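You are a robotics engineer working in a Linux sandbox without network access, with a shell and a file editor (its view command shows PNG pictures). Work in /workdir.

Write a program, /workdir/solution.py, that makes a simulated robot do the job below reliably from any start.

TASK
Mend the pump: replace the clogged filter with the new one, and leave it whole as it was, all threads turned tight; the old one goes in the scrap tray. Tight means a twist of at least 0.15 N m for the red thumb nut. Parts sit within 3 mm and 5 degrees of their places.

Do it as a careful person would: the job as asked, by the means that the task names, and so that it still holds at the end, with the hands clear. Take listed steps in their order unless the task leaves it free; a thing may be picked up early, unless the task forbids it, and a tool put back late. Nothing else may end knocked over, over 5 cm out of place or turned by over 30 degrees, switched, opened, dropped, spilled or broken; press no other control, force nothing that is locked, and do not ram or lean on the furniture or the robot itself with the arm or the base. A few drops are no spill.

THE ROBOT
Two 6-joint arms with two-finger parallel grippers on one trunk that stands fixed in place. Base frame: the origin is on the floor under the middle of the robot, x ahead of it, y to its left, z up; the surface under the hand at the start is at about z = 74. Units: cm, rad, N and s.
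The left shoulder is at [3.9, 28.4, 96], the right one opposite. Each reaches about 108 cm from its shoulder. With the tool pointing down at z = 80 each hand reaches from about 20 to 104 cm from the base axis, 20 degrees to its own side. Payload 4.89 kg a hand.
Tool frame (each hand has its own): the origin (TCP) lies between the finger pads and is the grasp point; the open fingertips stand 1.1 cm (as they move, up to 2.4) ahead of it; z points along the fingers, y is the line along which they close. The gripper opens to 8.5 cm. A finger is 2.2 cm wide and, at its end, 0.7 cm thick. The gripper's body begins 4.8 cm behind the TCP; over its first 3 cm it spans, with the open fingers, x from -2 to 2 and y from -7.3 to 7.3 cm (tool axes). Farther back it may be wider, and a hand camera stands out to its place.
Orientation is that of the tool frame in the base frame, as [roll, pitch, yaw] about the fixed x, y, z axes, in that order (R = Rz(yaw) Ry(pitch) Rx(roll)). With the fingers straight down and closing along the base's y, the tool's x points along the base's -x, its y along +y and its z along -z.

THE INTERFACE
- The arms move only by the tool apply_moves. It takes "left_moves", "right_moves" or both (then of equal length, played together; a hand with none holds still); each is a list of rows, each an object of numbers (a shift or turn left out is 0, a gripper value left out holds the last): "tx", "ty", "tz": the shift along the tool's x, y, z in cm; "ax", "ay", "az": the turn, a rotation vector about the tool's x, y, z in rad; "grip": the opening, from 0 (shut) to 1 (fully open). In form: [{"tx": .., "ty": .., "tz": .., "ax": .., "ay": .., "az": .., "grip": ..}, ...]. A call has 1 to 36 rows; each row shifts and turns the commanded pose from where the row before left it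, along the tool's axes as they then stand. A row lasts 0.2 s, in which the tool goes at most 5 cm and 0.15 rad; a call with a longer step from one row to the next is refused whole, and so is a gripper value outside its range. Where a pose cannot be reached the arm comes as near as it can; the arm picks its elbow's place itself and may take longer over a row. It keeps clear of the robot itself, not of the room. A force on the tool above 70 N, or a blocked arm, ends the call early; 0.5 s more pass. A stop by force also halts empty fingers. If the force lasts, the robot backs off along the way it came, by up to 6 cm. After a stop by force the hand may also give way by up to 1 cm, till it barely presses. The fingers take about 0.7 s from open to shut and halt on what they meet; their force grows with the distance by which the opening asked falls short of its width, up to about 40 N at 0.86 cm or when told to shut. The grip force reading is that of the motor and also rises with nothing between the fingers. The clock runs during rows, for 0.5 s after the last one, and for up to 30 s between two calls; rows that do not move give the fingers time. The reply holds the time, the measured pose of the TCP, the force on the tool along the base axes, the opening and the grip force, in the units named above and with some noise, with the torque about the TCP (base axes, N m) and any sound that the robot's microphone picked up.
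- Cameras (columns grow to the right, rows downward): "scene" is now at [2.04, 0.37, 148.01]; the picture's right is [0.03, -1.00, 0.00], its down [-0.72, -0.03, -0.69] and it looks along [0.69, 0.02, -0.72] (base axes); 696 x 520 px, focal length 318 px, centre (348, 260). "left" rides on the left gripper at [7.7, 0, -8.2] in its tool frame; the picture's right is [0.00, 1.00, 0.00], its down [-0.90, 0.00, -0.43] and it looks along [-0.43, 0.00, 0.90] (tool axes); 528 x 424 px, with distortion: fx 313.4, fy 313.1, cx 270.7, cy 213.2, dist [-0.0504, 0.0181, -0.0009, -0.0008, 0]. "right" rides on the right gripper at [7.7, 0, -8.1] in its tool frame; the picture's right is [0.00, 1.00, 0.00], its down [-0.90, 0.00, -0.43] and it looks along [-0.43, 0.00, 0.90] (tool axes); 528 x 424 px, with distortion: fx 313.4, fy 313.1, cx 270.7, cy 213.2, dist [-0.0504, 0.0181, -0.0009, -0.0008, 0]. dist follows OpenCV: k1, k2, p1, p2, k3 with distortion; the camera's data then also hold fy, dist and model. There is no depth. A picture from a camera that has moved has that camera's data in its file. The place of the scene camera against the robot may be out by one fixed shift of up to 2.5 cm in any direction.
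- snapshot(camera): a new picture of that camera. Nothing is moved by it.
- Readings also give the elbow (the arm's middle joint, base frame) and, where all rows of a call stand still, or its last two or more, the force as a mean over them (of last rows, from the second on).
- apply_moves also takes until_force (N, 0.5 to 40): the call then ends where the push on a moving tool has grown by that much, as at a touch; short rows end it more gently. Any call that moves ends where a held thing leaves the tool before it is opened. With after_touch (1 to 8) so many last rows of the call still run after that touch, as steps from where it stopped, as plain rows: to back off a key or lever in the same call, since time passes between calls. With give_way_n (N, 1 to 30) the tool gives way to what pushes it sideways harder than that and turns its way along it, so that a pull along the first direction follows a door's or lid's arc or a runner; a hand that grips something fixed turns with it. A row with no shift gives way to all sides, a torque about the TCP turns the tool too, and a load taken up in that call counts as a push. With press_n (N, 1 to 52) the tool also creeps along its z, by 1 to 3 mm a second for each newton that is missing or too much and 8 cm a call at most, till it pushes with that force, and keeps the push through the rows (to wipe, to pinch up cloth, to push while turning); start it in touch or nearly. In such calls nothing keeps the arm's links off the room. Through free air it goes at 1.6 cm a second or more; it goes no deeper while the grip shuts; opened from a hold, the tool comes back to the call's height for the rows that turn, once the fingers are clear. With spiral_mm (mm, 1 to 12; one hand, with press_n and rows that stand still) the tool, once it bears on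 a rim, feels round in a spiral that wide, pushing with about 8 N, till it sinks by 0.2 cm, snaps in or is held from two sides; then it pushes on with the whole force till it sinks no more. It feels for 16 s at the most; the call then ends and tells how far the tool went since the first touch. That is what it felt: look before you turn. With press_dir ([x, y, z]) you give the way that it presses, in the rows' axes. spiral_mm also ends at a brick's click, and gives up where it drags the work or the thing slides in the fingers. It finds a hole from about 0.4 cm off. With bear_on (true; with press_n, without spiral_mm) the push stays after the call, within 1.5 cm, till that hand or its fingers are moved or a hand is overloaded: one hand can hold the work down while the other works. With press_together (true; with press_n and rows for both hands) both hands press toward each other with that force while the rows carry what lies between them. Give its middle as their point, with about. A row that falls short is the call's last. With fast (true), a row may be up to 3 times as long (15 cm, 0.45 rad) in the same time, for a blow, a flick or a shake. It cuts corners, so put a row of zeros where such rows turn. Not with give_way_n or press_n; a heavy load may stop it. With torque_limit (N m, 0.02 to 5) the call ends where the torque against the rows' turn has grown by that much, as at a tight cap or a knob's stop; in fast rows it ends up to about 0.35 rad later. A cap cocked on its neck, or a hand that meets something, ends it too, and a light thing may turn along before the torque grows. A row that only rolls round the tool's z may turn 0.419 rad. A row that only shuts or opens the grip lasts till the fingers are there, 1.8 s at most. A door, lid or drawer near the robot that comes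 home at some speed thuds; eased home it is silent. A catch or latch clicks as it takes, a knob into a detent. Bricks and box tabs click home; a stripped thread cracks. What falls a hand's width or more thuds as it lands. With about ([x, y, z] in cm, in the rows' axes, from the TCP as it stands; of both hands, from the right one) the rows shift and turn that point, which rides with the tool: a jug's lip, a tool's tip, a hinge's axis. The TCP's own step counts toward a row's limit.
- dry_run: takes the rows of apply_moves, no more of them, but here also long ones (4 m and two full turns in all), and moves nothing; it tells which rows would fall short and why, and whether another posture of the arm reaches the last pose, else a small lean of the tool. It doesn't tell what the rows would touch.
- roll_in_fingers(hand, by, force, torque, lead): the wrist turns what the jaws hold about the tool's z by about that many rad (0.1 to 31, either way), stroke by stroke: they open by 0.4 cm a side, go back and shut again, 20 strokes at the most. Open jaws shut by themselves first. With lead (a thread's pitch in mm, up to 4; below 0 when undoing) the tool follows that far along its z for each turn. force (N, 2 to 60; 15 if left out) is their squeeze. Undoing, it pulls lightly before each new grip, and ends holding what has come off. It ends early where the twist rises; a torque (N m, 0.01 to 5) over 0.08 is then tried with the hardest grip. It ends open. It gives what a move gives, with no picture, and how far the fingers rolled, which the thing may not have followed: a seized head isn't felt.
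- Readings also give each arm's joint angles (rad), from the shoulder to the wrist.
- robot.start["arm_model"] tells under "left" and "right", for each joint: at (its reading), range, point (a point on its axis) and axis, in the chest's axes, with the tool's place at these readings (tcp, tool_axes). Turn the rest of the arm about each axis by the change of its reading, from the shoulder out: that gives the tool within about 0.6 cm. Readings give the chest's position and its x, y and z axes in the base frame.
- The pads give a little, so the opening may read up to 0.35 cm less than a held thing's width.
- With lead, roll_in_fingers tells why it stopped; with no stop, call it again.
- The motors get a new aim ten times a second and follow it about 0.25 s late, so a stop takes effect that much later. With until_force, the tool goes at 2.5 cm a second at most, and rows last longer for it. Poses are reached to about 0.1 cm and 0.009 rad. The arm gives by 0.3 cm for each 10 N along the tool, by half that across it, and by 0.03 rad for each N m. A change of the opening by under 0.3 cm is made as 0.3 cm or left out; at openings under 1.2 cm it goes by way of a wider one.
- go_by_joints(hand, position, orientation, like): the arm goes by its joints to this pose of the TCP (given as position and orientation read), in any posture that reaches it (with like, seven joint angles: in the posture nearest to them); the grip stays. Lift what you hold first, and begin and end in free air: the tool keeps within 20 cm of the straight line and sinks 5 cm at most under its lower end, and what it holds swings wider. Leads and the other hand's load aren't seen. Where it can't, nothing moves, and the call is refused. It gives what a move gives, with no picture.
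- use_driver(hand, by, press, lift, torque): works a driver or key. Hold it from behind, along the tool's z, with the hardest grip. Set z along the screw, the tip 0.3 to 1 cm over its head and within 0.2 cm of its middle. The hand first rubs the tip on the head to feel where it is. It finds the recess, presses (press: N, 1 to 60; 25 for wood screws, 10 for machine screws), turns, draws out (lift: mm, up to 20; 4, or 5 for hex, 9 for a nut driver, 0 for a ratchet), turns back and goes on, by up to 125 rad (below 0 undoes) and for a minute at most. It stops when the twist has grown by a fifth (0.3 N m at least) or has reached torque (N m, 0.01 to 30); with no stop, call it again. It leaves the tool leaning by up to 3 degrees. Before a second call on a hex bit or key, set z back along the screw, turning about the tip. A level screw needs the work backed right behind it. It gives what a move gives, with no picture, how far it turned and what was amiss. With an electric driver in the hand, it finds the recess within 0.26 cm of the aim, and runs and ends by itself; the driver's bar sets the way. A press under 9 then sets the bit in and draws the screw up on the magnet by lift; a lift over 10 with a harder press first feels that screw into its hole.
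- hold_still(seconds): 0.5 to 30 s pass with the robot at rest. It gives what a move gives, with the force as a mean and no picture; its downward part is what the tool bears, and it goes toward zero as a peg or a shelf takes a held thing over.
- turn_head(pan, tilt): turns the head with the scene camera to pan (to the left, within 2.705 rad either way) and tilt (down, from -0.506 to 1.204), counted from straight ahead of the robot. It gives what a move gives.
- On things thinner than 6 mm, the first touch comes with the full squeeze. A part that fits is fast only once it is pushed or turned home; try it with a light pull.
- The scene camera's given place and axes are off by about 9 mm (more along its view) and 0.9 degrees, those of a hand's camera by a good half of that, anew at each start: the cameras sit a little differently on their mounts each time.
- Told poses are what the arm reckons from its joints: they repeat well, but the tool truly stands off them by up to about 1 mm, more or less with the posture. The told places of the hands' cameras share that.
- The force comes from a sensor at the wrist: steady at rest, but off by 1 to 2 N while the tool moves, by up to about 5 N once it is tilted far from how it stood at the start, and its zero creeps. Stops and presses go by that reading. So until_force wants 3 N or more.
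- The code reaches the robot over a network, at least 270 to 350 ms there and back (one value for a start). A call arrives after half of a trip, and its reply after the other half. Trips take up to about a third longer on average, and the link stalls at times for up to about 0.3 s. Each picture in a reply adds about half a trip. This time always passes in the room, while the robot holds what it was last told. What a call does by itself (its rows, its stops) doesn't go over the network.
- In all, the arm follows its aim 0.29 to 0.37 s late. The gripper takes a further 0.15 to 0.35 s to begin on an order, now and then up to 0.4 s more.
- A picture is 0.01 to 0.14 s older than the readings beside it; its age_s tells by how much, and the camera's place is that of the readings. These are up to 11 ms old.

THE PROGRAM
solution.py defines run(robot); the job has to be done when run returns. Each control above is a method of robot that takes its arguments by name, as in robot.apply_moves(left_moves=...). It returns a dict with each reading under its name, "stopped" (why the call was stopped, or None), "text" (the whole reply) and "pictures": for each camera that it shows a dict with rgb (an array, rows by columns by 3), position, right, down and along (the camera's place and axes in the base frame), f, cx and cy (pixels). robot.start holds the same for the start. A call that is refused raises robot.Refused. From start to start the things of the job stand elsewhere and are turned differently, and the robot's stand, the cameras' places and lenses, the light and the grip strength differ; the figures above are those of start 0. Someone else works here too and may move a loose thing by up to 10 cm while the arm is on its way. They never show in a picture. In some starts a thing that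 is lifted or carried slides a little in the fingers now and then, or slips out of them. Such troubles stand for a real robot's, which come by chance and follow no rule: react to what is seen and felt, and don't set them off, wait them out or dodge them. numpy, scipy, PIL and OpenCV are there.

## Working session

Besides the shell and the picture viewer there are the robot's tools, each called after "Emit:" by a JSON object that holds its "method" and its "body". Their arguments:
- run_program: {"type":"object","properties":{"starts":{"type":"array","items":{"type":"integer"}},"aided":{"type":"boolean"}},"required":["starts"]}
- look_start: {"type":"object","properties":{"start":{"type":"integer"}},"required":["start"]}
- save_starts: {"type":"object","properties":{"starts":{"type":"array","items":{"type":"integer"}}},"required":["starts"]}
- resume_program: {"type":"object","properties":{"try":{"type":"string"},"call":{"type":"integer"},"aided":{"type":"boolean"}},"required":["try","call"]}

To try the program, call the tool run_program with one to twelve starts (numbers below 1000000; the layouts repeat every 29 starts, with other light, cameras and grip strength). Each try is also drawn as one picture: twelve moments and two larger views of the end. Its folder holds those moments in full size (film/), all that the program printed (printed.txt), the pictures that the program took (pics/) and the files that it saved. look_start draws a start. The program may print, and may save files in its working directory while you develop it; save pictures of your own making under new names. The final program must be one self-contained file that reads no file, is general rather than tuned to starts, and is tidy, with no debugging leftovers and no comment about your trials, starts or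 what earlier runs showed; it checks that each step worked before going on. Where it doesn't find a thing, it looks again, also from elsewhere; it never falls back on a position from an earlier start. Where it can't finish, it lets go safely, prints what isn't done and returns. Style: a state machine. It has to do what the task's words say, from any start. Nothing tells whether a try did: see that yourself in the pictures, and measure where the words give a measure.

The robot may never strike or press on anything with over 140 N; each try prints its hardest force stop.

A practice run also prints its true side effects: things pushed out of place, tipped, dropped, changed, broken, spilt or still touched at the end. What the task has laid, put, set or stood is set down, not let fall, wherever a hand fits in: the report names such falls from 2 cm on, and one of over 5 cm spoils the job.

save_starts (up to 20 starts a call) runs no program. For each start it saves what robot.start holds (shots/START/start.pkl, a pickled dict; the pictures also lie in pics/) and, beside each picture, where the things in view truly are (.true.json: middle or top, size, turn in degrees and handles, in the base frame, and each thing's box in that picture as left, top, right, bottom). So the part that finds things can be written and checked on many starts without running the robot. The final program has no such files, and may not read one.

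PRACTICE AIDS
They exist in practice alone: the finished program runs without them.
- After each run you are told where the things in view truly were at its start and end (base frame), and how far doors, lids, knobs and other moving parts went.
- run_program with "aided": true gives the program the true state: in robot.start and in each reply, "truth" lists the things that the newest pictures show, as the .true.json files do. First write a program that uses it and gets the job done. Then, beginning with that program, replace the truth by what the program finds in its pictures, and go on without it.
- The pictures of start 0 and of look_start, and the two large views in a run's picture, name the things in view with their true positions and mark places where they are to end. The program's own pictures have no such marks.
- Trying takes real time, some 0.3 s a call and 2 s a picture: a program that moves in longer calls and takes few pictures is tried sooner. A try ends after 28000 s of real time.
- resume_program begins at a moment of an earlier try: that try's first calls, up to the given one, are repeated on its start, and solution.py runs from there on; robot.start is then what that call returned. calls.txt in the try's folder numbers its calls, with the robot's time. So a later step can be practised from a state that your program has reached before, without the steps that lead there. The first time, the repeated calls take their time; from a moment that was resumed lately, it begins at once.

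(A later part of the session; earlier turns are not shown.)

View /workdir/v/a.png

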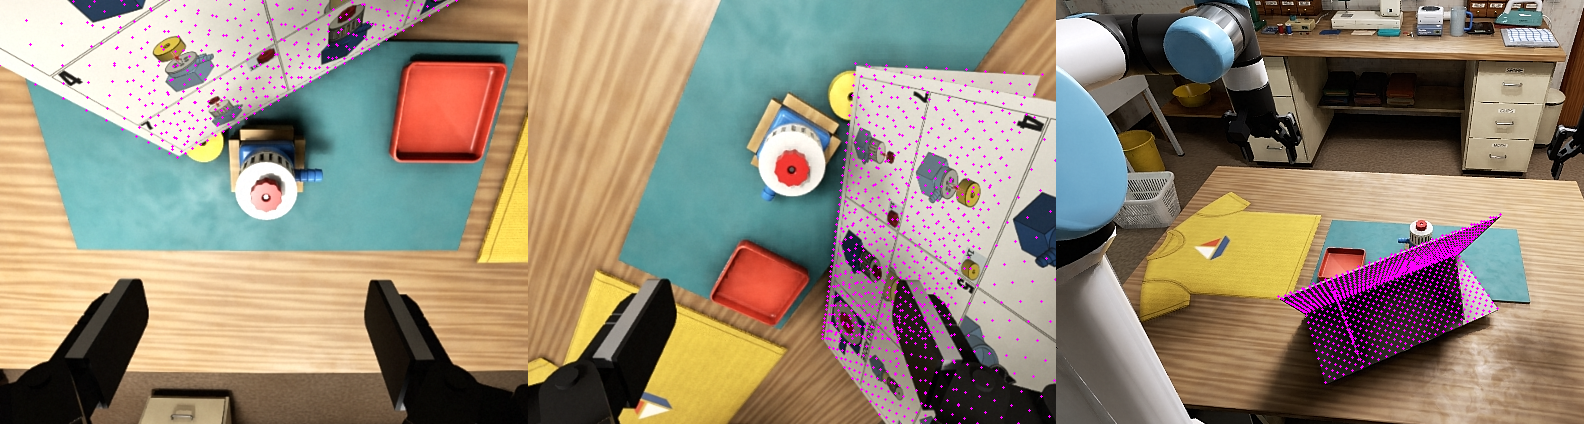

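```bash
cd /workdir; ls; wc -l src/*.py dev/*.py; nproc; free -g
```

```text
dev
pics
runs
shots
solution.py
src
start0
v
  101 src/00_head.py
  118 src/10_view.py
  223 src/20_round.py
  116 src/30_room.py
   51 dev/base0.py
   58 dev/base1.py
   47 dev/lib.py
   11 dev/list.py
   17 dev/mont.py
   15 dev/t1.py
   24 dev/t2.py
   23 dev/t3.py
  804 total
2
               total        used        free      shared  buff/cache   available
Mem:               3           0           3           0           0           3
Swap:              0           0           0
```

```bash
cd /workdir; cat src/00_head.py src/10_view.py src/20_round.py
```

```text
"""Mend the bath pump: swap its clogged filter for the new one.

On the pump's upright rod lie, from the bottom, the filter, the metal screen, the strainer cage and
the red thumb nut. The program takes them off, parks the three that are kept on the board, sets the
clogged filter into the scrap tray, threads the new filter and the kept parts back on and tightens
the nut. It is a state machine (class Mender): each state checks its result and names the next one.
Lengths are in cm, in the base frame.
"""
from copy import copy
from dataclasses import dataclass, replace
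from functools import lru_cache

import cv2
import numpy as np
from scipy.ndimage import gaussian_filter1d, map_coordinates, maximum_filter
from scipy.optimize import least_squares, minimize
from scipy.spatial import cKDTree
from scipy.spatial.transform import Rotation


# ---------------------------------------------------------------- the things of the job

@dataclass(frozen=True)
class Part:
    """A round part. Its place is the middle of its upper face; heights count from its foot."""
    name: str
    colour: str
    radius: float
    face: float           # height of the upper face
    height: float
    seat: float           # height of its foot above the board when it sits in the pump
    rings: tuple = ()     # further circles that show on it: radius and height above the face
    lobes: float = 0.0    # how far its ten lobes stand out from the mean radius
    width: float = 0.0    # across the place where it is gripped
    squeeze: float = 0.0  # how much narrower the fingers are asked to be
    tips: float = 0.0     # height of the fingertips in the grip
    bore: float = 0.0     # height at which the rod enters its bore
    soft: bool = False
    squash: tuple = (0.0, 0.0, 0.0)  # which way, and by what share, a grip has flattened it


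NUT = Part("thumb nut", "red", 1.38, 1.4, 1.4, 10.7, rings=((0.28, -0.12),), lobes=0.07,
           width=2.95, squeeze=0.5, tips=0.35)
CAGE = Part("strainer cage", "plain", 2.89, 3.7, 3.7, 7.0, rings=((0.36, 0.0),),
            width=5.85, squeeze=0.45, tips=1.5, bore=3.4)
SCREEN = Part("metal screen", "metal", 2.38, 0.15, 1.15, 9.2, rings=((0.76, 1.0), (0.36, 1.0)),
              width=1.5, squeeze=0.5, tips=0.4)
OLD = Part("clogged filter", "brown", 2.35, 2.2, 2.2, 7.0, rings=((0.37, -0.17),),
           width=4.75, squeeze=1.1, tips=0.45, soft=True)
NEW = replace(OLD, name="new filter", colour="yellow")
PLATE = Part("intake plate", "metal", 2.97, 0.5, 0.5, 6.5)

ROD_TOP = 11.8        # above the board
BOARD_THICK = 0.9
TRAY_SIDE, TRAY_RIM, TRAY_FLOOR = 11.0, 2.2, 0.4
PITCH = 0.1

UP = np.array([0.0, 0.0, 1.0])
DOWN = np.diag([-1.0, 1.0, -1.0])


def turned(vector):
    return Rotation.from_rotvec(vector).as_matrix()


def upright(yaw):
    """The tool's axes with the fingers straight down."""
    return turned(yaw * UP) @ DOWN


def unit(vector):
    return vector / np.linalg.norm(vector, axis=-1, keepdims=True)


def at_height(point, z):
    return np.array([point[0], point[1], z])


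def apart(a, b):
    """The level distance between two places."""
    return float(np.hypot(a[0] - b[0], a[1] - b[1]))


def spokes(count):
    """Level unit vectors, evenly round."""
    angles = np.arange(count) * 2 * np.pi / count
    return np.stack([np.cos(angles), np.sin(angles), np.zeros(count)], axis=1)


def level_grid(middle, reach, cell):
    """A square of level points about middle, indexed [x, y]."""
    steps = np.arange(-round(reach / cell), round(reach / cell) + 1) * cell
    x, y = np.meshgrid(steps, steps, indexing="ij")
    return np.asarray(middle) + np.stack([x, y, np.zeros_like(x)], axis=-1)


def tip_lead(opening):
    """How far the fingertips stand ahead of the TCP; the fingers swing on links 5.7 cm long."""
    return np.sqrt(5.715 ** 2 - (opening / 2 - 0.6) ** 2) - 3.295


# ---------------------------------------------------------------- pictures

def read(image, pixels):
    """The values of an image between its pixels; 0 outside it."""
    if image.ndim == 3:
        return np.stack([read(image[..., c], pixels) for c in range(image.shape[2])], axis=-1)
    return map_coordinates(image, [pixels[..., 1], pixels[..., 0]], order=1)


class View:
    """A picture with its camera. mount_error (a turn and a shift, in the camera's axes) is shared
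    by all pictures of one camera, so that a calibration holds for the earlier ones too."""

    def __init__(self, picture, mount_error):
        self.rgb = np.asarray(picture["rgb"], np.float32)
        self.focal = np.array([picture["f"], picture.get("fy", picture["f"])], float)
        self.centre = np.array([picture["cx"], picture["cy"]], float)
        self.dist = np.array(picture.get("dist", np.zeros(5)), float)
        self.told_place = np.array(picture["position"], float)
        axes = np.column_stack([picture[key] for key in ("right", "down", "along")])
        self.told_axes = Rotation.from_matrix(axes).as_matrix()
        self.mount_error = mount_error
        self.tool = None
        self.clear = np.ones(self.rgb.shape[:2], np.float32)
        self.masks = {}
        shades = cv2.GaussianBlur(np.log(self.rgb + 30), (0, 0), 1.0)
        across, down = (cv2.Sobel(shades, -1, a, 1 - a) / 8 for a in (1, 0))
        self.edges = np.stack([(across * across).sum(2), (across * down).sum(2), (down * down).sum(2)], -1)

    def hide_fingers(self, place, axes, opening):
        """Note the pose of the hand that took the picture and blank out its fingers."""
        self.tool = (place, axes)
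        tip, pad = tip_lead(opening), opening / 2
        boxes = [(1.15, pad, pad + 0.8, tip - 3.8, tip), (1.15, pad, pad + 1.5, tip - 4.5, tip - 1.2),
                 (1.9, pad + 0.4, pad + 3.2, -4.8, tip - 3.8), (1.9, 1.0, 7.3, -5.2, -4.2)]
        for half, inner, outer, back, front in boxes:
            for side in (-1, 1):
                corners = np.array([[x, side * y, z] for x in (-half, half) for y in (inner, outer)
                                    for z in (back, front)])
                self.hide(place + corners @ axes.T)

    def hide(self, points):
        """Blank out a convex body, given by points on it."""
        ahead = points[(points - self.place) @ self.axes[:, 2] > 0.5]
        if len(ahead) > 2:
            cv2.fillConvexPoly(self.clear, cv2.convexHull(self.project(ahead).astype(np.int32)), 0.0)

    def without(self, bodies):
        """A copy in which those bodies are blanked out."""
        other = copy(self)
        other.clear = self.clear.copy()
        for points in bodies:
            other.hide(points)
        return other

    @property
    def place(self):
        return self.told_place + self.told_axes @ self.mount_error[3:]

    @property
    def axes(self):
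        return self.told_axes @ turned(self.mount_error[:3])

    def project(self, points):
        """The pixels of points; those behind or far beside the camera land outside the picture."""
        local = (points - self.place) @ self.axes
        depth = np.maximum(local[..., 2], 1e-3)
        x, y = np.clip(local[..., 0] / depth, -2, 2), np.clip(local[..., 1] / depth, -2, 2)
        k1, k2, p1, p2, k3 = self.dist
        r2 = x * x + y * y
        gain = 1 + r2 * (k1 + r2 * (k2 + r2 * k3))
        u = x * gain + 2 * p1 * x * y + p2 * (r2 + 2 * x * x)
        v = y * gain + 2 * p2 * x * y + p1 * (r2 + 2 * y * y)
        return np.stack([u, v], axis=-1) * self.focal + self.centre

    def rays(self, pixels):
        flat = (np.reshape(pixels, (-1, 1, 2)) - self.centre) / self.focal
        flat = cv2.undistortPoints(flat, np.eye(3), self.dist)[:, 0]
        return np.column_stack([flat, np.ones(len(flat))]) @ self.axes.T

    def on_plane(self, pixels, point, normal=UP):
        """Where the rays of pixels meet a plane."""
        rays = self.rays(pixels)
        return self.place + rays * ((point - self.place) @ normal / (rays @ normal))[:, None]

    def pixel_size(self, point):
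        return float(np.linalg.norm(point - self.place) / self.focal[0])

    def sample(self, image, points):
        return read(image, self.project(points))

    def shows(self, points):
        return self.sample(self.clear, points) > 0.99

    def mask(self, colour):
        """1 where the picture has that colour, else 0."""
        if not self.masks:
            hsv = cv2.cvtColor(cv2.GaussianBlur(self.rgb, (0, 0), 0.8) / 255, cv2.COLOR_RGB2HSV)
            hue, value = hsv[..., 0], hsv[..., 2]
            vivid = hsv[..., 1] * value / (value + 0.08)
            self.masks.update({
                "red": ((hue < 15) | (hue > 335)) & (vivid > 0.16),
                "brown": (hue > 20) & (hue < 52) & (vivid > 0.25),
                "yellow": (hue > 44) & (hue < 75) & (vivid > 0.22),
                "teal": (hue > 140) & (hue < 204) & (vivid > 0.08),
                "blue": (hue > 204) & (hue < 250) & (vivid > 0.35),
                "plain": vivid < 0.2,
                "metal": vivid < 0.3,
                "dark": value < 0.25,
                "vivid": vivid,
            })
        return self.masks[colour].astype(np.float32)

    def share(self, colour, points):
        """For each point, 1 if it is seen in that colour."""
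        return self.sample(self.mask(colour) * self.clear, points)


# ---------------------------------------------------------------- finding round parts
# A part's pose is six numbers: x, y, z, the x and y of its axis, and the turn of its lobes.

LEVEL, SHIFTED, FREE = (0, 1), (0, 1, 2), (0, 1, 2, 3, 4)
TOP_RIM, FOOT_RIM, RING = range(3)
FINE = 150  # points on a rim in a fit


@dataclass
class Sighting:
    pose: np.ndarray
    support: float        # the share of the outline in view that lies on an edge
    in_view: float        # the share of the outline that is in view
    colour: float         # the share of the face that has the part's colour
    edge: np.ndarray      # for each point of the outline the edge's pixel,
    across: np.ndarray    # the direction across the edge
    good: np.ndarray      # and whether the two agree

    @property
    def place(self):
        return self.pose[:3].copy()

    @property
    def axis(self):
        return unit(np.array([self.pose[3], self.pose[4], 1.0]))

    @property
    def tilt(self):
        return float(np.arccos(self.axis[2]))

    @property
    def sure(self):
        return self.support > 0.55 and self.in_view > 0.35 and self.colour > 0.55


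@lru_cache(maxsize=None)
def outline(part, count):
    """Points on a part's circles, as rows of angle, radius, height, lobe depth and kind."""
    circles = [(count, part.radius, 0.0, part.lobes, TOP_RIM)]
    if part.face > 1:
        circles.append((count, part.radius, -part.face, part.lobes, FOOT_RIM))
    circles += [(count // 5, radius, rise, 0.0, RING) for radius, rise in part.rings]
    return np.array([(2 * np.pi * i / n, *rest) for n, *rest in circles for i in range(n)]).T


def outline_points(part, poses, count, advance=0.0):
    """The outline's points at these poses, and the directions outward from the axis."""
    angles, radii, rises, lobes, _ = outline(part, count)
    angles, poses = angles + advance, np.asarray(poses, float)[..., None, :]
    axis = unit(np.concatenate([poses[..., 3:5], np.ones_like(poses[..., :1])], axis=-1))
    first = unit(np.cross([0.0, 1.0, 0.0], axis))
    outward = first * np.cos(angles)[:, None] + np.cross(axis, first) * np.sin(angles)[:, None]
    reach = outward * (radii + lobes * np.cos(10 * (angles - poses[..., 5])))[..., None]
    if any(part.squash):
        reach -= (reach @ unit(np.array(part.squash)))[..., None] * part.squash
    return poses[..., :3] + reach + axis * rises[:, None], outward


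def outline_pixels(view, part, poses, count):
    """The outline in the picture, the directions across it, and which points face the camera."""
    points, outward = outline_points(part, poses, count)
    pixels = view.project(points)
    along = unit(view.project(outline_points(part, poses, count, 0.01)[0]) - pixels + 1e-12)
    return pixels, along[..., ::-1] * [1, -1], ((view.place - points) * outward).sum(axis=-1) > 0


def outline_scores(view, part, poses):
    """For each pose, how well the picture's edges follow the outline."""
    count, scores, edges = 45 if part.lobes else 30, [], view.edges * view.clear[..., None]
    kinds = outline(part, count)[4]
    for some in np.array_split(poses, len(poses) // 3000 + 1):
        pixels, across, facing = outline_pixels(view, part, some, count)
        xx, xy, yy = np.moveaxis(read(edges, pixels), -1, 0)
        u, v = np.moveaxis(across, -1, 0)
        crossing = xx * u * u + 2 * xy * u * v + yy * v * v
        edge = np.maximum(np.sqrt(abs(crossing)) - 2 * np.sqrt(abs(xx + yy - crossing)), 0)
        scores.append(np.average(edge / (edge + 0.06), axis=1, weights=facing | (kinds != FOOT_RIM)))
    return np.concatenate(scores)


def nearest_edges(view, pixels, across, spread):
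    """The edge next to each pixel, searched along across, and whether there is one."""
    steps = np.arange(-5, 5.01, 0.25)
    lines = pixels[:, None] + across[:, None] * steps[:, None]
    colours = read(view.rgb, lines)
    slope = np.linalg.norm(gaussian_filter1d(colours, 2.5, axis=1, order=1, mode="nearest"), axis=2) * 4
    peaks = (slope[:, 1:-1] >= slope[:, :-2]) & (slope[:, 1:-1] > slope[:, 2:])
    best = np.argmax(peaks * np.sqrt(slope[:, 1:-1]) * np.exp(-0.5 * (steps[1:-1] / spread) ** 2), axis=1) + 1
    rows = np.arange(len(pixels))
    before, top, after = slope[rows, best - 1], slope[rows, best], slope[rows, best + 1]
    offset = steps[best] + 0.25 * np.clip(0.5 * (before - after) / (before - 2 * top + after - 1e-9), -0.5, 0.5)
    in_view = read(view.clear, lines[:, 14:27]).min(axis=1) > 0.99
    strong = top > 1.5 + 0.015 * colours[rows, best].mean(axis=1)
    return pixels + across * offset[:, None], in_view & strong & peaks[rows, best - 1], in_view


def fit_outline(view, part, pose, free=LEVEL):
    """Settle a nearly right pose on the picture's edges, changing only the numbers named in free."""
    pose, free = np.array(pose, float), list(free) + ([5] if part.lobes else [])
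    kinds = outline(part, FINE)[4]

    def misfit(values):
        pose[free] = values
        return ((view.project(outline_points(part, pose, FINE)[0]) - edge) * across).sum(axis=1)

    for spread in (2.5, 1.5, 1.2):
        pixels, across, facing = outline_pixels(view, part, pose, FINE)
        edge, found, in_view = nearest_edges(view, pixels, across, spread)
        found &= facing | (kinds != FOOT_RIM)
        start = pose[free].copy()
        step = least_squares(lambda change: np.append(misfit(start + change) * found, change),
                             np.zeros(len(free)), loss="cauchy", f_scale=0.4, x_scale=0.05, max_nfev=15).x
        good = found & (abs(misfit(start + step)) < 1.0)
    # The near half of the top rim lies between two faces of one colour and need not show.
    expected = np.choose(kinds.astype(int), [good | ~facing, facing, True])
    rim = outline_points(part, pose, 30)[0][:30] - pose[:3]
    face = pose[:3] + np.concatenate([rim * scale for scale in (0.55, 0.7, 0.85)])
    colour = view.share(part.colour, face).sum() / max(view.shows(face).sum(), 1)
    return Sighting(pose, good.sum() / max((in_view & expected).sum(), 1), in_view[expected].mean(), colour,
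                    edge, across, good)


def best_fits(view, part, poses, free, most=4):
    """Fits that start from the likeliest of many poses, the best first."""
    if part.lobes:
        poses = np.concatenate([poses + [0, 0, 0, 0, 0, turn] for turn in np.arange(4) * np.pi / 20])
    scores, fits = outline_scores(view, part, poses), []
    floor = max(0.1, 0.6 * scores.max())
    while len(fits) < most and scores.max() > floor:
        best = poses[np.argmax(scores)]
        fits.append(fit_outline(view, part, best, free))
        scores[np.linalg.norm((poses - best)[:, :5] * [1, 1, 1, 3, 3], axis=1) < 0.5] = 0
    merit = [fit.support + outline_scores(view, part, fit.pose[None])[0] for fit in fits]
    return [fits[i] for i in np.argsort(merit)[::-1]]


def level_fits(view, part, middle, reach, free=LEVEL, least_colour=0.5):
    """Fits of the part lying level within reach of middle, its face at the height of middle."""
    cell = float(np.clip(1.2 * view.pixel_size(middle), reach / 200, 0.25))
    grid = level_grid(middle, reach + part.radius, cell)
    distance = np.linalg.norm(level_grid(np.zeros(3), part.radius, cell), axis=-1) / part.radius
    ring = ((distance > 0.45) & (distance < 0.9)).astype(np.float32)
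    coloured = cv2.filter2D(view.share(part.colour, grid), -1, ring / ring.sum())
    shown = cv2.filter2D(view.shows(grid).astype(np.float32), -1, ring / ring.sum())
    places = grid[(coloured > least_colour * shown) & (shown > 0.3)
                  & (np.linalg.norm(grid - middle, axis=-1) <= reach)]
    if not len(places):
        return []
    return best_fits(view, part, np.column_stack([places, np.zeros_like(places)]), free)


def locate(view, part, middle, reach, free=LEVEL):
    """The part within reach of middle, or None."""
    return next((fit for fit in level_fits(view, part, middle, reach, free) if fit.sure), None)


def find_nut(view, z):
    """Roughly where the nut sits on the whole pump: red on a plain disc, with the board round it."""
    count, _, stats, middles = cv2.connectedComponentsWithStats((view.mask("red") * view.clear).astype(np.uint8))
    best, best_score = None, 0.0
    for blob in range(1, count):
        if view.rays(middles[blob])[0, 2] > -0.2:
            continue
        place = view.on_plane(middles[blob], z * UP)[0]
        depth = (place - view.place) @ view.axes[:, 2]
        if not 2.5 < stats[blob, cv2.CC_STAT_AREA] * (depth / view.focal[0]) ** 2 < 22:
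            continue
        cage = view.share("plain", place - NUT.height * UP + 2.3 * spokes(24)).mean()
        body = max(view.share("blue", place - drop * UP + 2.7 * spokes(24)).mean() for drop in (6, 7.5, 9))
        board = view.share("teal", place - 12 * UP + 10 * spokes(24)).mean()
        if cage > 0.4 and board > 0.15 and cage + body + board > best_score:
            best, best_score = place, cage + body + board
    return best


def calibrate(views, place):
    """Fit a hand camera's mount error, and the middle of the cage's top, to views of the whole pump
    from several sides. Returns that place, or None if the views do not agree. How high the camera
    sits on an upright tool cannot be told in this way and is left as it is."""
    mount, place = views[0].mount_error, np.array(place, float)
    upward = UP @ views[0].told_axes
    height, spread = upward @ mount[3:], np.array([0.008] * 3 + [0.4] * 3 + [0.001])

    def misfit(values):
        mount[:] = values[:6]
        errors = [np.append(mount, upward @ mount[3:] - height) / spread * 0.4] * 10
        for view, part, rise, fit in fits:
            points = outline_points(part, np.append(values[6:] + rise * UP, fit.pose[3:]), FINE)[0]
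            error = ((view.project(points) - fit.edge) * fit.across).sum(axis=1)[fit.good]
            errors.append(error - 0.8 * error.mean())  # blur and glare swell an outline all round
        return np.concatenate(errors)

    for first in (True, False):
        fits = []
        for view in views:
            guess = find_nut(view, place[2] + 1.0) if first else place
            for part, rise in ((replace(CAGE, rings=(), face=0.0), 0.0), (NUT, NUT.face)):
                if guess is not None:
                    fit = locate(view, part, at_height(guess, place[2] + rise), 0.8 if first else 0.2, SHIFTED)
                    fits += [(view, part, rise, fit)] if fit else []
        if len({id(entry[0]) for entry in fits}) < max(2, len(views) - 2):
            return None
        result = least_squares(misfit, np.append(mount, place), loss="soft_l1", f_scale=0.5, x_scale="jac")
        errors, place = misfit(result.x), result.x[6:]
    return place if np.median(abs(errors)) < 0.6 else None


def find_held(view, part):
    """The part between the fingers, where it can have slid along the pads or swung, or None."""
    place, axes = view.tool
    ahead = tip_lead(part.width - part.squeeze / 2) + part.tips - part.face
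    slides = [(x, y, ahead + z, swing) for x in np.arange(-0.9, 0.91, 0.1) for y in (-0.08, 0.08)
              for z in np.arange(-0.6, 1.21, 0.3) for swing in np.arange(-0.36, 0.37, 0.09)]
    slides = np.array(slides)
    normals = np.outer(np.sin(slides[:, 3]), axes[:, 0]) - np.outer(np.cos(slides[:, 3]), axes[:, 2])
    poses = np.column_stack([place + slides[:, :3] @ axes.T, normals[:, :2] / normals[:, 2:], 0 * slides[:, 0]])
    for fit in best_fits(view, part, poses, FREE):
        x, y, z = (fit.place - place) @ axes
        if fit.sure and abs(x) < 1.5 and abs(y) < 0.6 and abs(z - ahead) < 1.8:
            return fit
    return None
```

```bash
cd /workdir; cat src/30_room.py dev/lib.py dev/t3.py dev/base1.py
```

```text
# ---------------------------------------------------------------- finding the tray and the leaflet

@dataclass
class Tray:
    floor: np.ndarray     # the middle of its floor
    yaw: float

    def points(self):
        along = np.linspace(-1, 1, 23)
        edge = np.column_stack([along, np.ones_like(along), 0 * along]) * (TRAY_SIDE / 2 - 0.2)
        rim = np.concatenate([edge @ turned((self.yaw + k * np.pi / 2) * UP).T for k in range(4)])
        return np.concatenate([self.floor + rim + rise * UP for rise in (0.8, TRAY_RIM - TRAY_FLOOR)])

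    def holds(self, place, radius):
        return max(abs((place - self.floor) @ turned(self.yaw * UP))[:2]) < TRAY_SIDE / 2 - radius


def find_tray(views, middle, reach):
    """The red square within reach of middle, a place on the board, or None."""
    cell, half = 0.3, TRAY_SIDE / 2
    grid = level_grid(middle + 0.6 * TRAY_RIM * UP, reach + 2 * half, cell)
    shown = sum(view.shows(grid).astype(np.float32) for view in views)
    red = sum(view.share("red", grid) for view in views) / np.maximum(shown, 1)
    shown = np.minimum(shown, 1)
    best, best_score = None, 0.0
    for yaw in np.arange(0, np.pi / 2, np.pi / 30):
        out = abs(level_grid(np.zeros(3), 2 * half, cell) @ turned(yaw * UP)).max(axis=-1)
        inside, around = (band.astype(np.float32) / band.sum() for band in (out < half, abs(out - half - 1) < 0.8))
        red_in, shown_in, red_around = (cv2.filter2D(image, -1, kernel)
                                        for image, kernel in ((red, inside), (shown, inside), (red, around)))
        score = (2 * red_in - shown_in - red_around) * (red_in > 0.4) * (red_in > 0.6 * shown_in) * (red_around < 0.3)
        score *= np.linalg.norm((grid - middle)[..., :2], axis=-1) < reach
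        if score.max() > best_score:
            place = grid[np.unravel_index(score.argmax(), score.shape)]
            best, best_score = Tray(at_height(place, middle[2] + TRAY_FLOOR), yaw), score.max()
    return best


class Leaflet:
    """A sheet that leans back on a flat foot. In its own frame the origin is the middle of the
    sheet's lower edge, and x points the way that the sheet faces."""
    HALF_WIDTH, FOOT, TOP = 21.0, np.array([-19.3, 0.0, 0.0]), np.array([-15.1, 0.0, 26.4])

    def __init__(self, values, table):
        """values: x, y, the turn, and two small leans for when it has been stood on something."""
        self.axes = turned(values[2] * UP) @ turned([values[3], values[4], 0.0])
        self.origin = np.array([values[0], values[1], 0.0])
        self.origin[2] = table + 0.15 - self.panel(self.FOOT, [0, 1], [-1, 1])[:, 2].min()

    def panel(self, end, shares, sides):
        """Points of the sheet (end is TOP) or the foot (FOOT), at shares of its length and half width."""
        local = np.outer(shares, end)[:, None] + np.outer(sides, [0.0, self.HALF_WIDTH, 0.0])
        return self.origin + local.reshape(-1, 3) @ self.axes.T

    def points(self):
        """The sheet, the foot and the ribs between them."""
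        sides = np.linspace(-1, 1, 43)
        ribs = [self.panel(self.FOOT + share * (0.8 * self.TOP - self.FOOT), [0.6, 0.8, 1], [-0.6, 0.6])
                for share in np.linspace(0, 1, 12)]
        return np.concatenate([self.panel(self.TOP, np.linspace(0, 1, 31), sides),
                               self.panel(self.FOOT, np.linspace(0, 1, 20), sides), *ribs])


def find_leaflet(views, pump, table):
    """The leaflet near the pump, found as the one large colourless thing on the table, or None."""
    papers = []
    for view in views:
        known = view.clear * (1 - view.mask("dark") * (view.tool is not None))
        papers.append((np.clip((0.23 - view.mask("vivid")) / 0.1, -1, 1) * known, known))

    cell, shares = 1.5, (0.02, 0.15, 0.3, 0.5, 0.7, 0.95)
    grid = level_grid(at_height(pump, table), 75, cell)
    layers = []
    for share in shares:
        seen = [view.sample(paper, grid + share * Leaflet.TOP[2] * UP) for view, (paper, _) in zip(views, papers)]
        layers.append(sum(np.minimum(value, 2 * value) for value in seen).astype(np.float32))
    starts = []
    for yaw in np.arange(0, 2 * np.pi, np.pi / 36):
        local = level_grid(np.zeros(3), 30, cell) @ turned(yaw * UP)
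        within = abs(local[..., 1]) < Leaflet.HALF_WIDTH
        bands = [within & (abs(local[..., 0] - share * Leaflet.TOP[0] + 0.5) < 1) for share in shares]
        foot = within & (local[..., 0] < 0) & (local[..., 0] > Leaflet.FOOT[0])
        score = sum(cv2.filter2D(layer, -1, band.astype(np.float32) / band.sum())
                    for layer, band in zip(layers + layers[:1], bands + [foot]))
        score[np.linalg.norm((grid - pump)[..., :2], axis=-1) > 48] = -np.inf
        starts.append((score.max(), *grid[np.unravel_index(score.argmax(), score.shape)][:2], yaw, 0.0, 0.0))
    score, *values = max(starts)
    if score < 2.0:
        return None

    def mismatch(scaled, gap):
        """Low where paper lies just inside the leaflet's edges and something else just outside."""
        leaflet, along, sides = Leaflet(scaled * scale, table), np.linspace(0.03, 0.97, 24), np.linspace(-1, 1, 40)
        pairs = []
        for step in (-gap, gap):
            ends = np.array([-1, 1]) * (1 + step / Leaflet.HALF_WIDTH)
            pairs.append(np.concatenate([
                leaflet.panel(Leaflet.TOP, along, ends), leaflet.panel(Leaflet.FOOT, along[::2], ends),
                leaflet.panel(Leaflet.TOP, [0, 1], sides) + np.repeat([leaflet.axes[:, 0], UP], 40, axis=0) * step,
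                leaflet.panel(Leaflet.FOOT, [1], sides[::2]) - leaflet.axes[:, 0] * step]))
        total = 0.0
        for view, (paper, known) in zip(views, papers):
            pixels = view.project(np.array(pairs))
            inside, outside = read(paper, pixels)
            total += ((inside - outside) * read(known, pixels).min(axis=0)).sum() * (1.0 if view.tool else 0.4)
        return 3 * abs(scaled[3:]).sum() - total

    scale = np.array([1, 1, 0.05, 0.04, 0.04])
    values = np.array(values) / scale
    for gap in (3.0, 1.5, 0.7, 0.3):
        simplex = values + np.vstack([np.zeros(5), np.eye(5)]) * gap
        values = minimize(lambda v: sum(mismatch(v, gap * k) for k in (0.35, 1.0)), values, method="Nelder-Mead",
                          options={"initial_simplex": simplex, "xatol": 0.1 * gap, "fatol": 1, "maxfev": 150}).x
    return Leaflet(values * scale, table)


import glob,json,pickle,sys,os,time
exec(''.join(open(f).read() for f in sorted(glob.glob('/workdir/src/*.py'))))
np.set_printoptions(suppress=True,precision=3,linewidth=200)
def pic(path):
    c=json.load(open(path[:-4]+'.json')); c['rgb']=cv2.imread(path)[:,:,::-1]; return c
def pk(path):
    r=pickle.load(open(path,'rb')); return list(r['pictures'].values())[0], {t['name']:t for t in r.get('truth',[]) if 'centre' in t}
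def shot(s):
    d=pickle.load(open(f'/workdir/shots/{s}/start.pkl','rb')); T={}
    for c in ('scene','left','right'):
        for t in json.load(open(f'/workdir/shots/{s}/pics/000_{c}.true.json'))['things']:
            if 'centre' in t: T[t['name']]=t
    return d,T
def save(ims,cols,name='a'):
    h=max(i.shape[0] for i in ims); w=max(i.shape[1] for i in ims); rows=-(-len(ims)//cols)
    M=np.zeros((rows*h,cols*w,3),np.uint8)
    for k,im in enumerate(ims): M[k//cols*h:k//cols*h+im.shape[0],k%cols*w:k%cols*w+im.shape[1]]=np.clip(im,0,255)
    cv2.imwrite(f'/workdir/v/{name}.png',M[:,:,::-1])
def oldviews(s):
    m=np.zeros(6); V=[]
    for i in range(6):
        r=pickle.load(open(f'/workdir/runs/010_start{s}/v{i}.pkl','rb')); v=View(list(r['pictures'].values())[0],m); v.hide_fingers(*r['pose'],8.5); V.append(v)
    T={}
    for i in range(6): T.update(pk(f'/workdir/runs/010_start{s}/v{i}.pkl')[1])
    return V,T
def draw(v,part,fit,size=300):
    c=v.project(fit.place); r=part.radius/v.pixel_size(fit.place)*1.45; k=size/2/r
    A=np.array([[k,0,size/2-k*c[0]],[0,k,size/2-k*c[1]]])
    im=cv2.warpAffine(v.rgb+(1-v.clear[...,None])*np.float32([0,0,50]),A,(size,size),flags=cv2.INTER_CUBIC)
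    for p in v.project(outline_points(part,fit.pose,60)[0]): cv2.circle(im,tuple(np.round(A@[*p,1]).astype(int)),1,(255,0,255),-1)
    for p in fit.edge[fit.good]: cv2.circle(im,tuple(np.round(A@[*p,1]).astype(int)),1,(0,255,0),-1)
    return im

def resid(v,part,f):
    e=((f.edge-v.project(outline_points(part,f.pose,FINE)[0]))*f.across).sum(1)*v.pixel_size(f.place); o=outline(part,FINE); out=''
    key=o[1]*10+o[2]
    for k in sorted(set(key),reverse=True):
        m=(key==k)&f.good; out+=f' [{m.sum()} {e[m].mean() if m.any() else 0:.3f}]'
    return out
def startviews(d):
    V={c:View(p,np.zeros(6)) for c,p in d['pictures'].items()}
    for h in ('left','right'): V[h].hide_fingers(np.array(d[h+'_position']),Rotation.from_euler('xyz',d[h+'_orientation']).as_matrix(),8.5)
    return V
def leaf_err(L,T):
    if L is None or 'pump leaflet' not in T: return None if L is None else ('?',L.origin,np.degrees(np.arctan2(L.axes[1,0],L.axes[0,0])).round())
    t=T['pump leaflet']; c=L.origin+L.axes@[-9.65,0,13.1]
    return (c-t['centre']).round(1), round((np.degrees(np.arctan2(L.axes[1,0],L.axes[0,0]))+90-t['yaw']+180)%360-180,1), round(np.degrees(np.arccos(L.axes[2,2])),1)
exec(open('/workdir/dev/lib.py').read())
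E=[]
for s in sorted(map(int,os.listdir('/workdir/shots'))):
    d,T=shot(s); V=startviews(d); P=np.array(T['strainer cage']['centre'])
    n=find_nut(V['scene'],86.5)
    if n is None: print(s,'no nut')
    else: E.append((n-P)[:2])
print(np.mean(E,0),np.std(E,0),np.abs(E).max(0))
ims=[]
for s in (16,20,21,28):
    V,T=oldviews(s); d,T0=shot(s); T={**T0,**T}; S=startviews(d); P=at_height(T['strainer cage']['centre'],85.6)
    p=calibrate(V[:3],P+[1,1,0]); V[0].mount_error[3:]+=(85.6-p[2])*UP@V[0].told_axes; p[2]=85.6
    n=find_nut(S['scene'],86.5); S['scene'].mount_error[3:]+=(p+0.9*UP-n)@S['scene'].told_axes
    t=time.time(); L=find_leaflet(V[:3]+[S['scene']],p,74); print(s,leaf_err(L,T),round(time.time()-t,1))
    t=time.time(); tr=find_tray([v.without([L.points()]) for v in V[:3]],at_height(p,74.9),40); print('  tray',tr,T['scrap tray']['centre'],round(time.time()-t,1))
    for v in V[:3]+[S['scene']]:
        t=time.time(); w=v.without([L.points()]); F=level_fits(w,NEW,at_height(p,77.1),45)
        print('  new',[((f.place-T['new filter']['centre'])[:2].round(2),round(f.support,2),round(f.in_view,2),round(f.colour,2)) for f in F[:2]],round(time.time()-t,1))
        if s==21:
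            im=v.rgb.copy()
            for q in v.project(L.points()[::2]): cv2.circle(im,tuple(q.round().astype(int)),1,(255,0,255),-1)
            ims.append(im[:424,:528])
save(ims[:2]+ims[3:],3)
import numpy as np, cv2, pickle, time
np.set_printoptions(suppress=True, precision=3, linewidth=200)
from scipy.spatial.transform import Rotation as Rot
DOWN = np.array([[-1.,0,0],[0,1,0],[0,0,-1]])
def Rz(a): return Rot.from_rotvec([0,0,a]).as_matrix()
def Ry(a): return Rot.from_rotvec([0,a,0]).as_matrix()
def Rx(a): return Rot.from_rotvec([a,0,0]).as_matrix()
def tip(w): return 2.42-5.715+np.sqrt(5.715**2-(w/2-0.6)**2)
class Arm:
    def __init__(s, robot, side):
        s.robot, s.side = robot, side
        s.take(robot.start if side+'_position' in robot.start else robot.hold_still(seconds=0.5)); s.sync()
    def sync(s): s.cp, s.cR = s.p.copy(), s.R.copy()
    def take(s, r):
        s.r = r
        s.p = np.array(r[s.side+'_position']); s.R = Rot.from_euler('xyz', r[s.side+'_orientation']).as_matrix()
        return r
    def show(s, tag=''):
        r=s.r; h=s.side
        print(tag, 't',r['time_s'], r[h+'_position'], np.round(Rot.from_matrix(s.R@DOWN).as_euler('zyx')[::-1],3), 'F',r[h+'_force'],'T', r[h+'_wrist_torque'],'op', r[h+'_opening'], r[h+'_gripper_force'], (r['stopped'] or '')[:110], extra(r)[:200] if not r['stopped'] else '')
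    def rows(s, rows, **kw):
        r = s.take(s.robot.apply_moves(**{s.side+'_moves': rows}, **kw))
        for w in rows:
            s.cp = s.cp+s.cR@np.array([w.get(k,0) for k in ('tx','ty','tz')]); s.cR = s.cR@Rot.from_rotvec([w.get(k,0) for k in ('ax','ay','az')]).as_matrix()
        if r['stopped'] or 'press_n' in kw:
            if 'until_force' in kw: s.cp[2]=s.p[2]
            else: s.sync()
        return r
    def go(s, p, R=None, grip=None, step=4., turn=0.14, **kw):
        R = s.cR if R is None else R
        p = np.array(p, float)
        w = Rot.from_matrix(s.cR.T@R).as_rotvec()
        n = int(max(1, np.ceil(np.linalg.norm(p-s.cp)/step), np.ceil(np.linalg.norm(w)/turn)))
        rows=[]
        for i in range(n):
            Ri = s.cR@Rot.from_rotvec(w*i/n).as_matrix()
            t = Ri.T@(p-s.cp)/n
            row = dict(zip(('tx','ty','tz','ax','ay','az'), map(float, [*t, *(w/n)])))
            if grip is not None: row['grip']=grip/8.5
            rows.append(row)
        return s.rows(rows, **kw)
    def z(s, z, **kw): return s.go([*s.cp[:2], z], **kw)
    def grip(s, cm):
        return s.rows([{'grip': cm/8.5}])
    def snap(s, name=None):
        r = s.robot.snapshot(camera=s.side); r["pose"]=(s.p,s.R)
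        if name: pickle.dump(r, open(name+'.pkl','wb'))
        return r
def truth(r):
    return {t['name']:t for t in r.get('truth') or [] if 'centre' in t}
def extra(r):
    return ' | '.join(l for l in r['text'].split('\n') if not l.startswith(('left_','right_','chest','head','time_s','left joints','right joints')))
def tr(a, *names, save=None):
    T=truth(a.snap(save))
    for n in names:
        if n in T: print('   ',n,T[n]['centre'],T[n]['size'],T[n]['yaw'],T[n]['tilt'],T[n]['foot_top_z'])
    return T
NUT,CAGE,SCREEN,OLD,NEW,HEAD='red thumb nut','strainer cage','metal screen','clogged filter','new filter','pump head'
```

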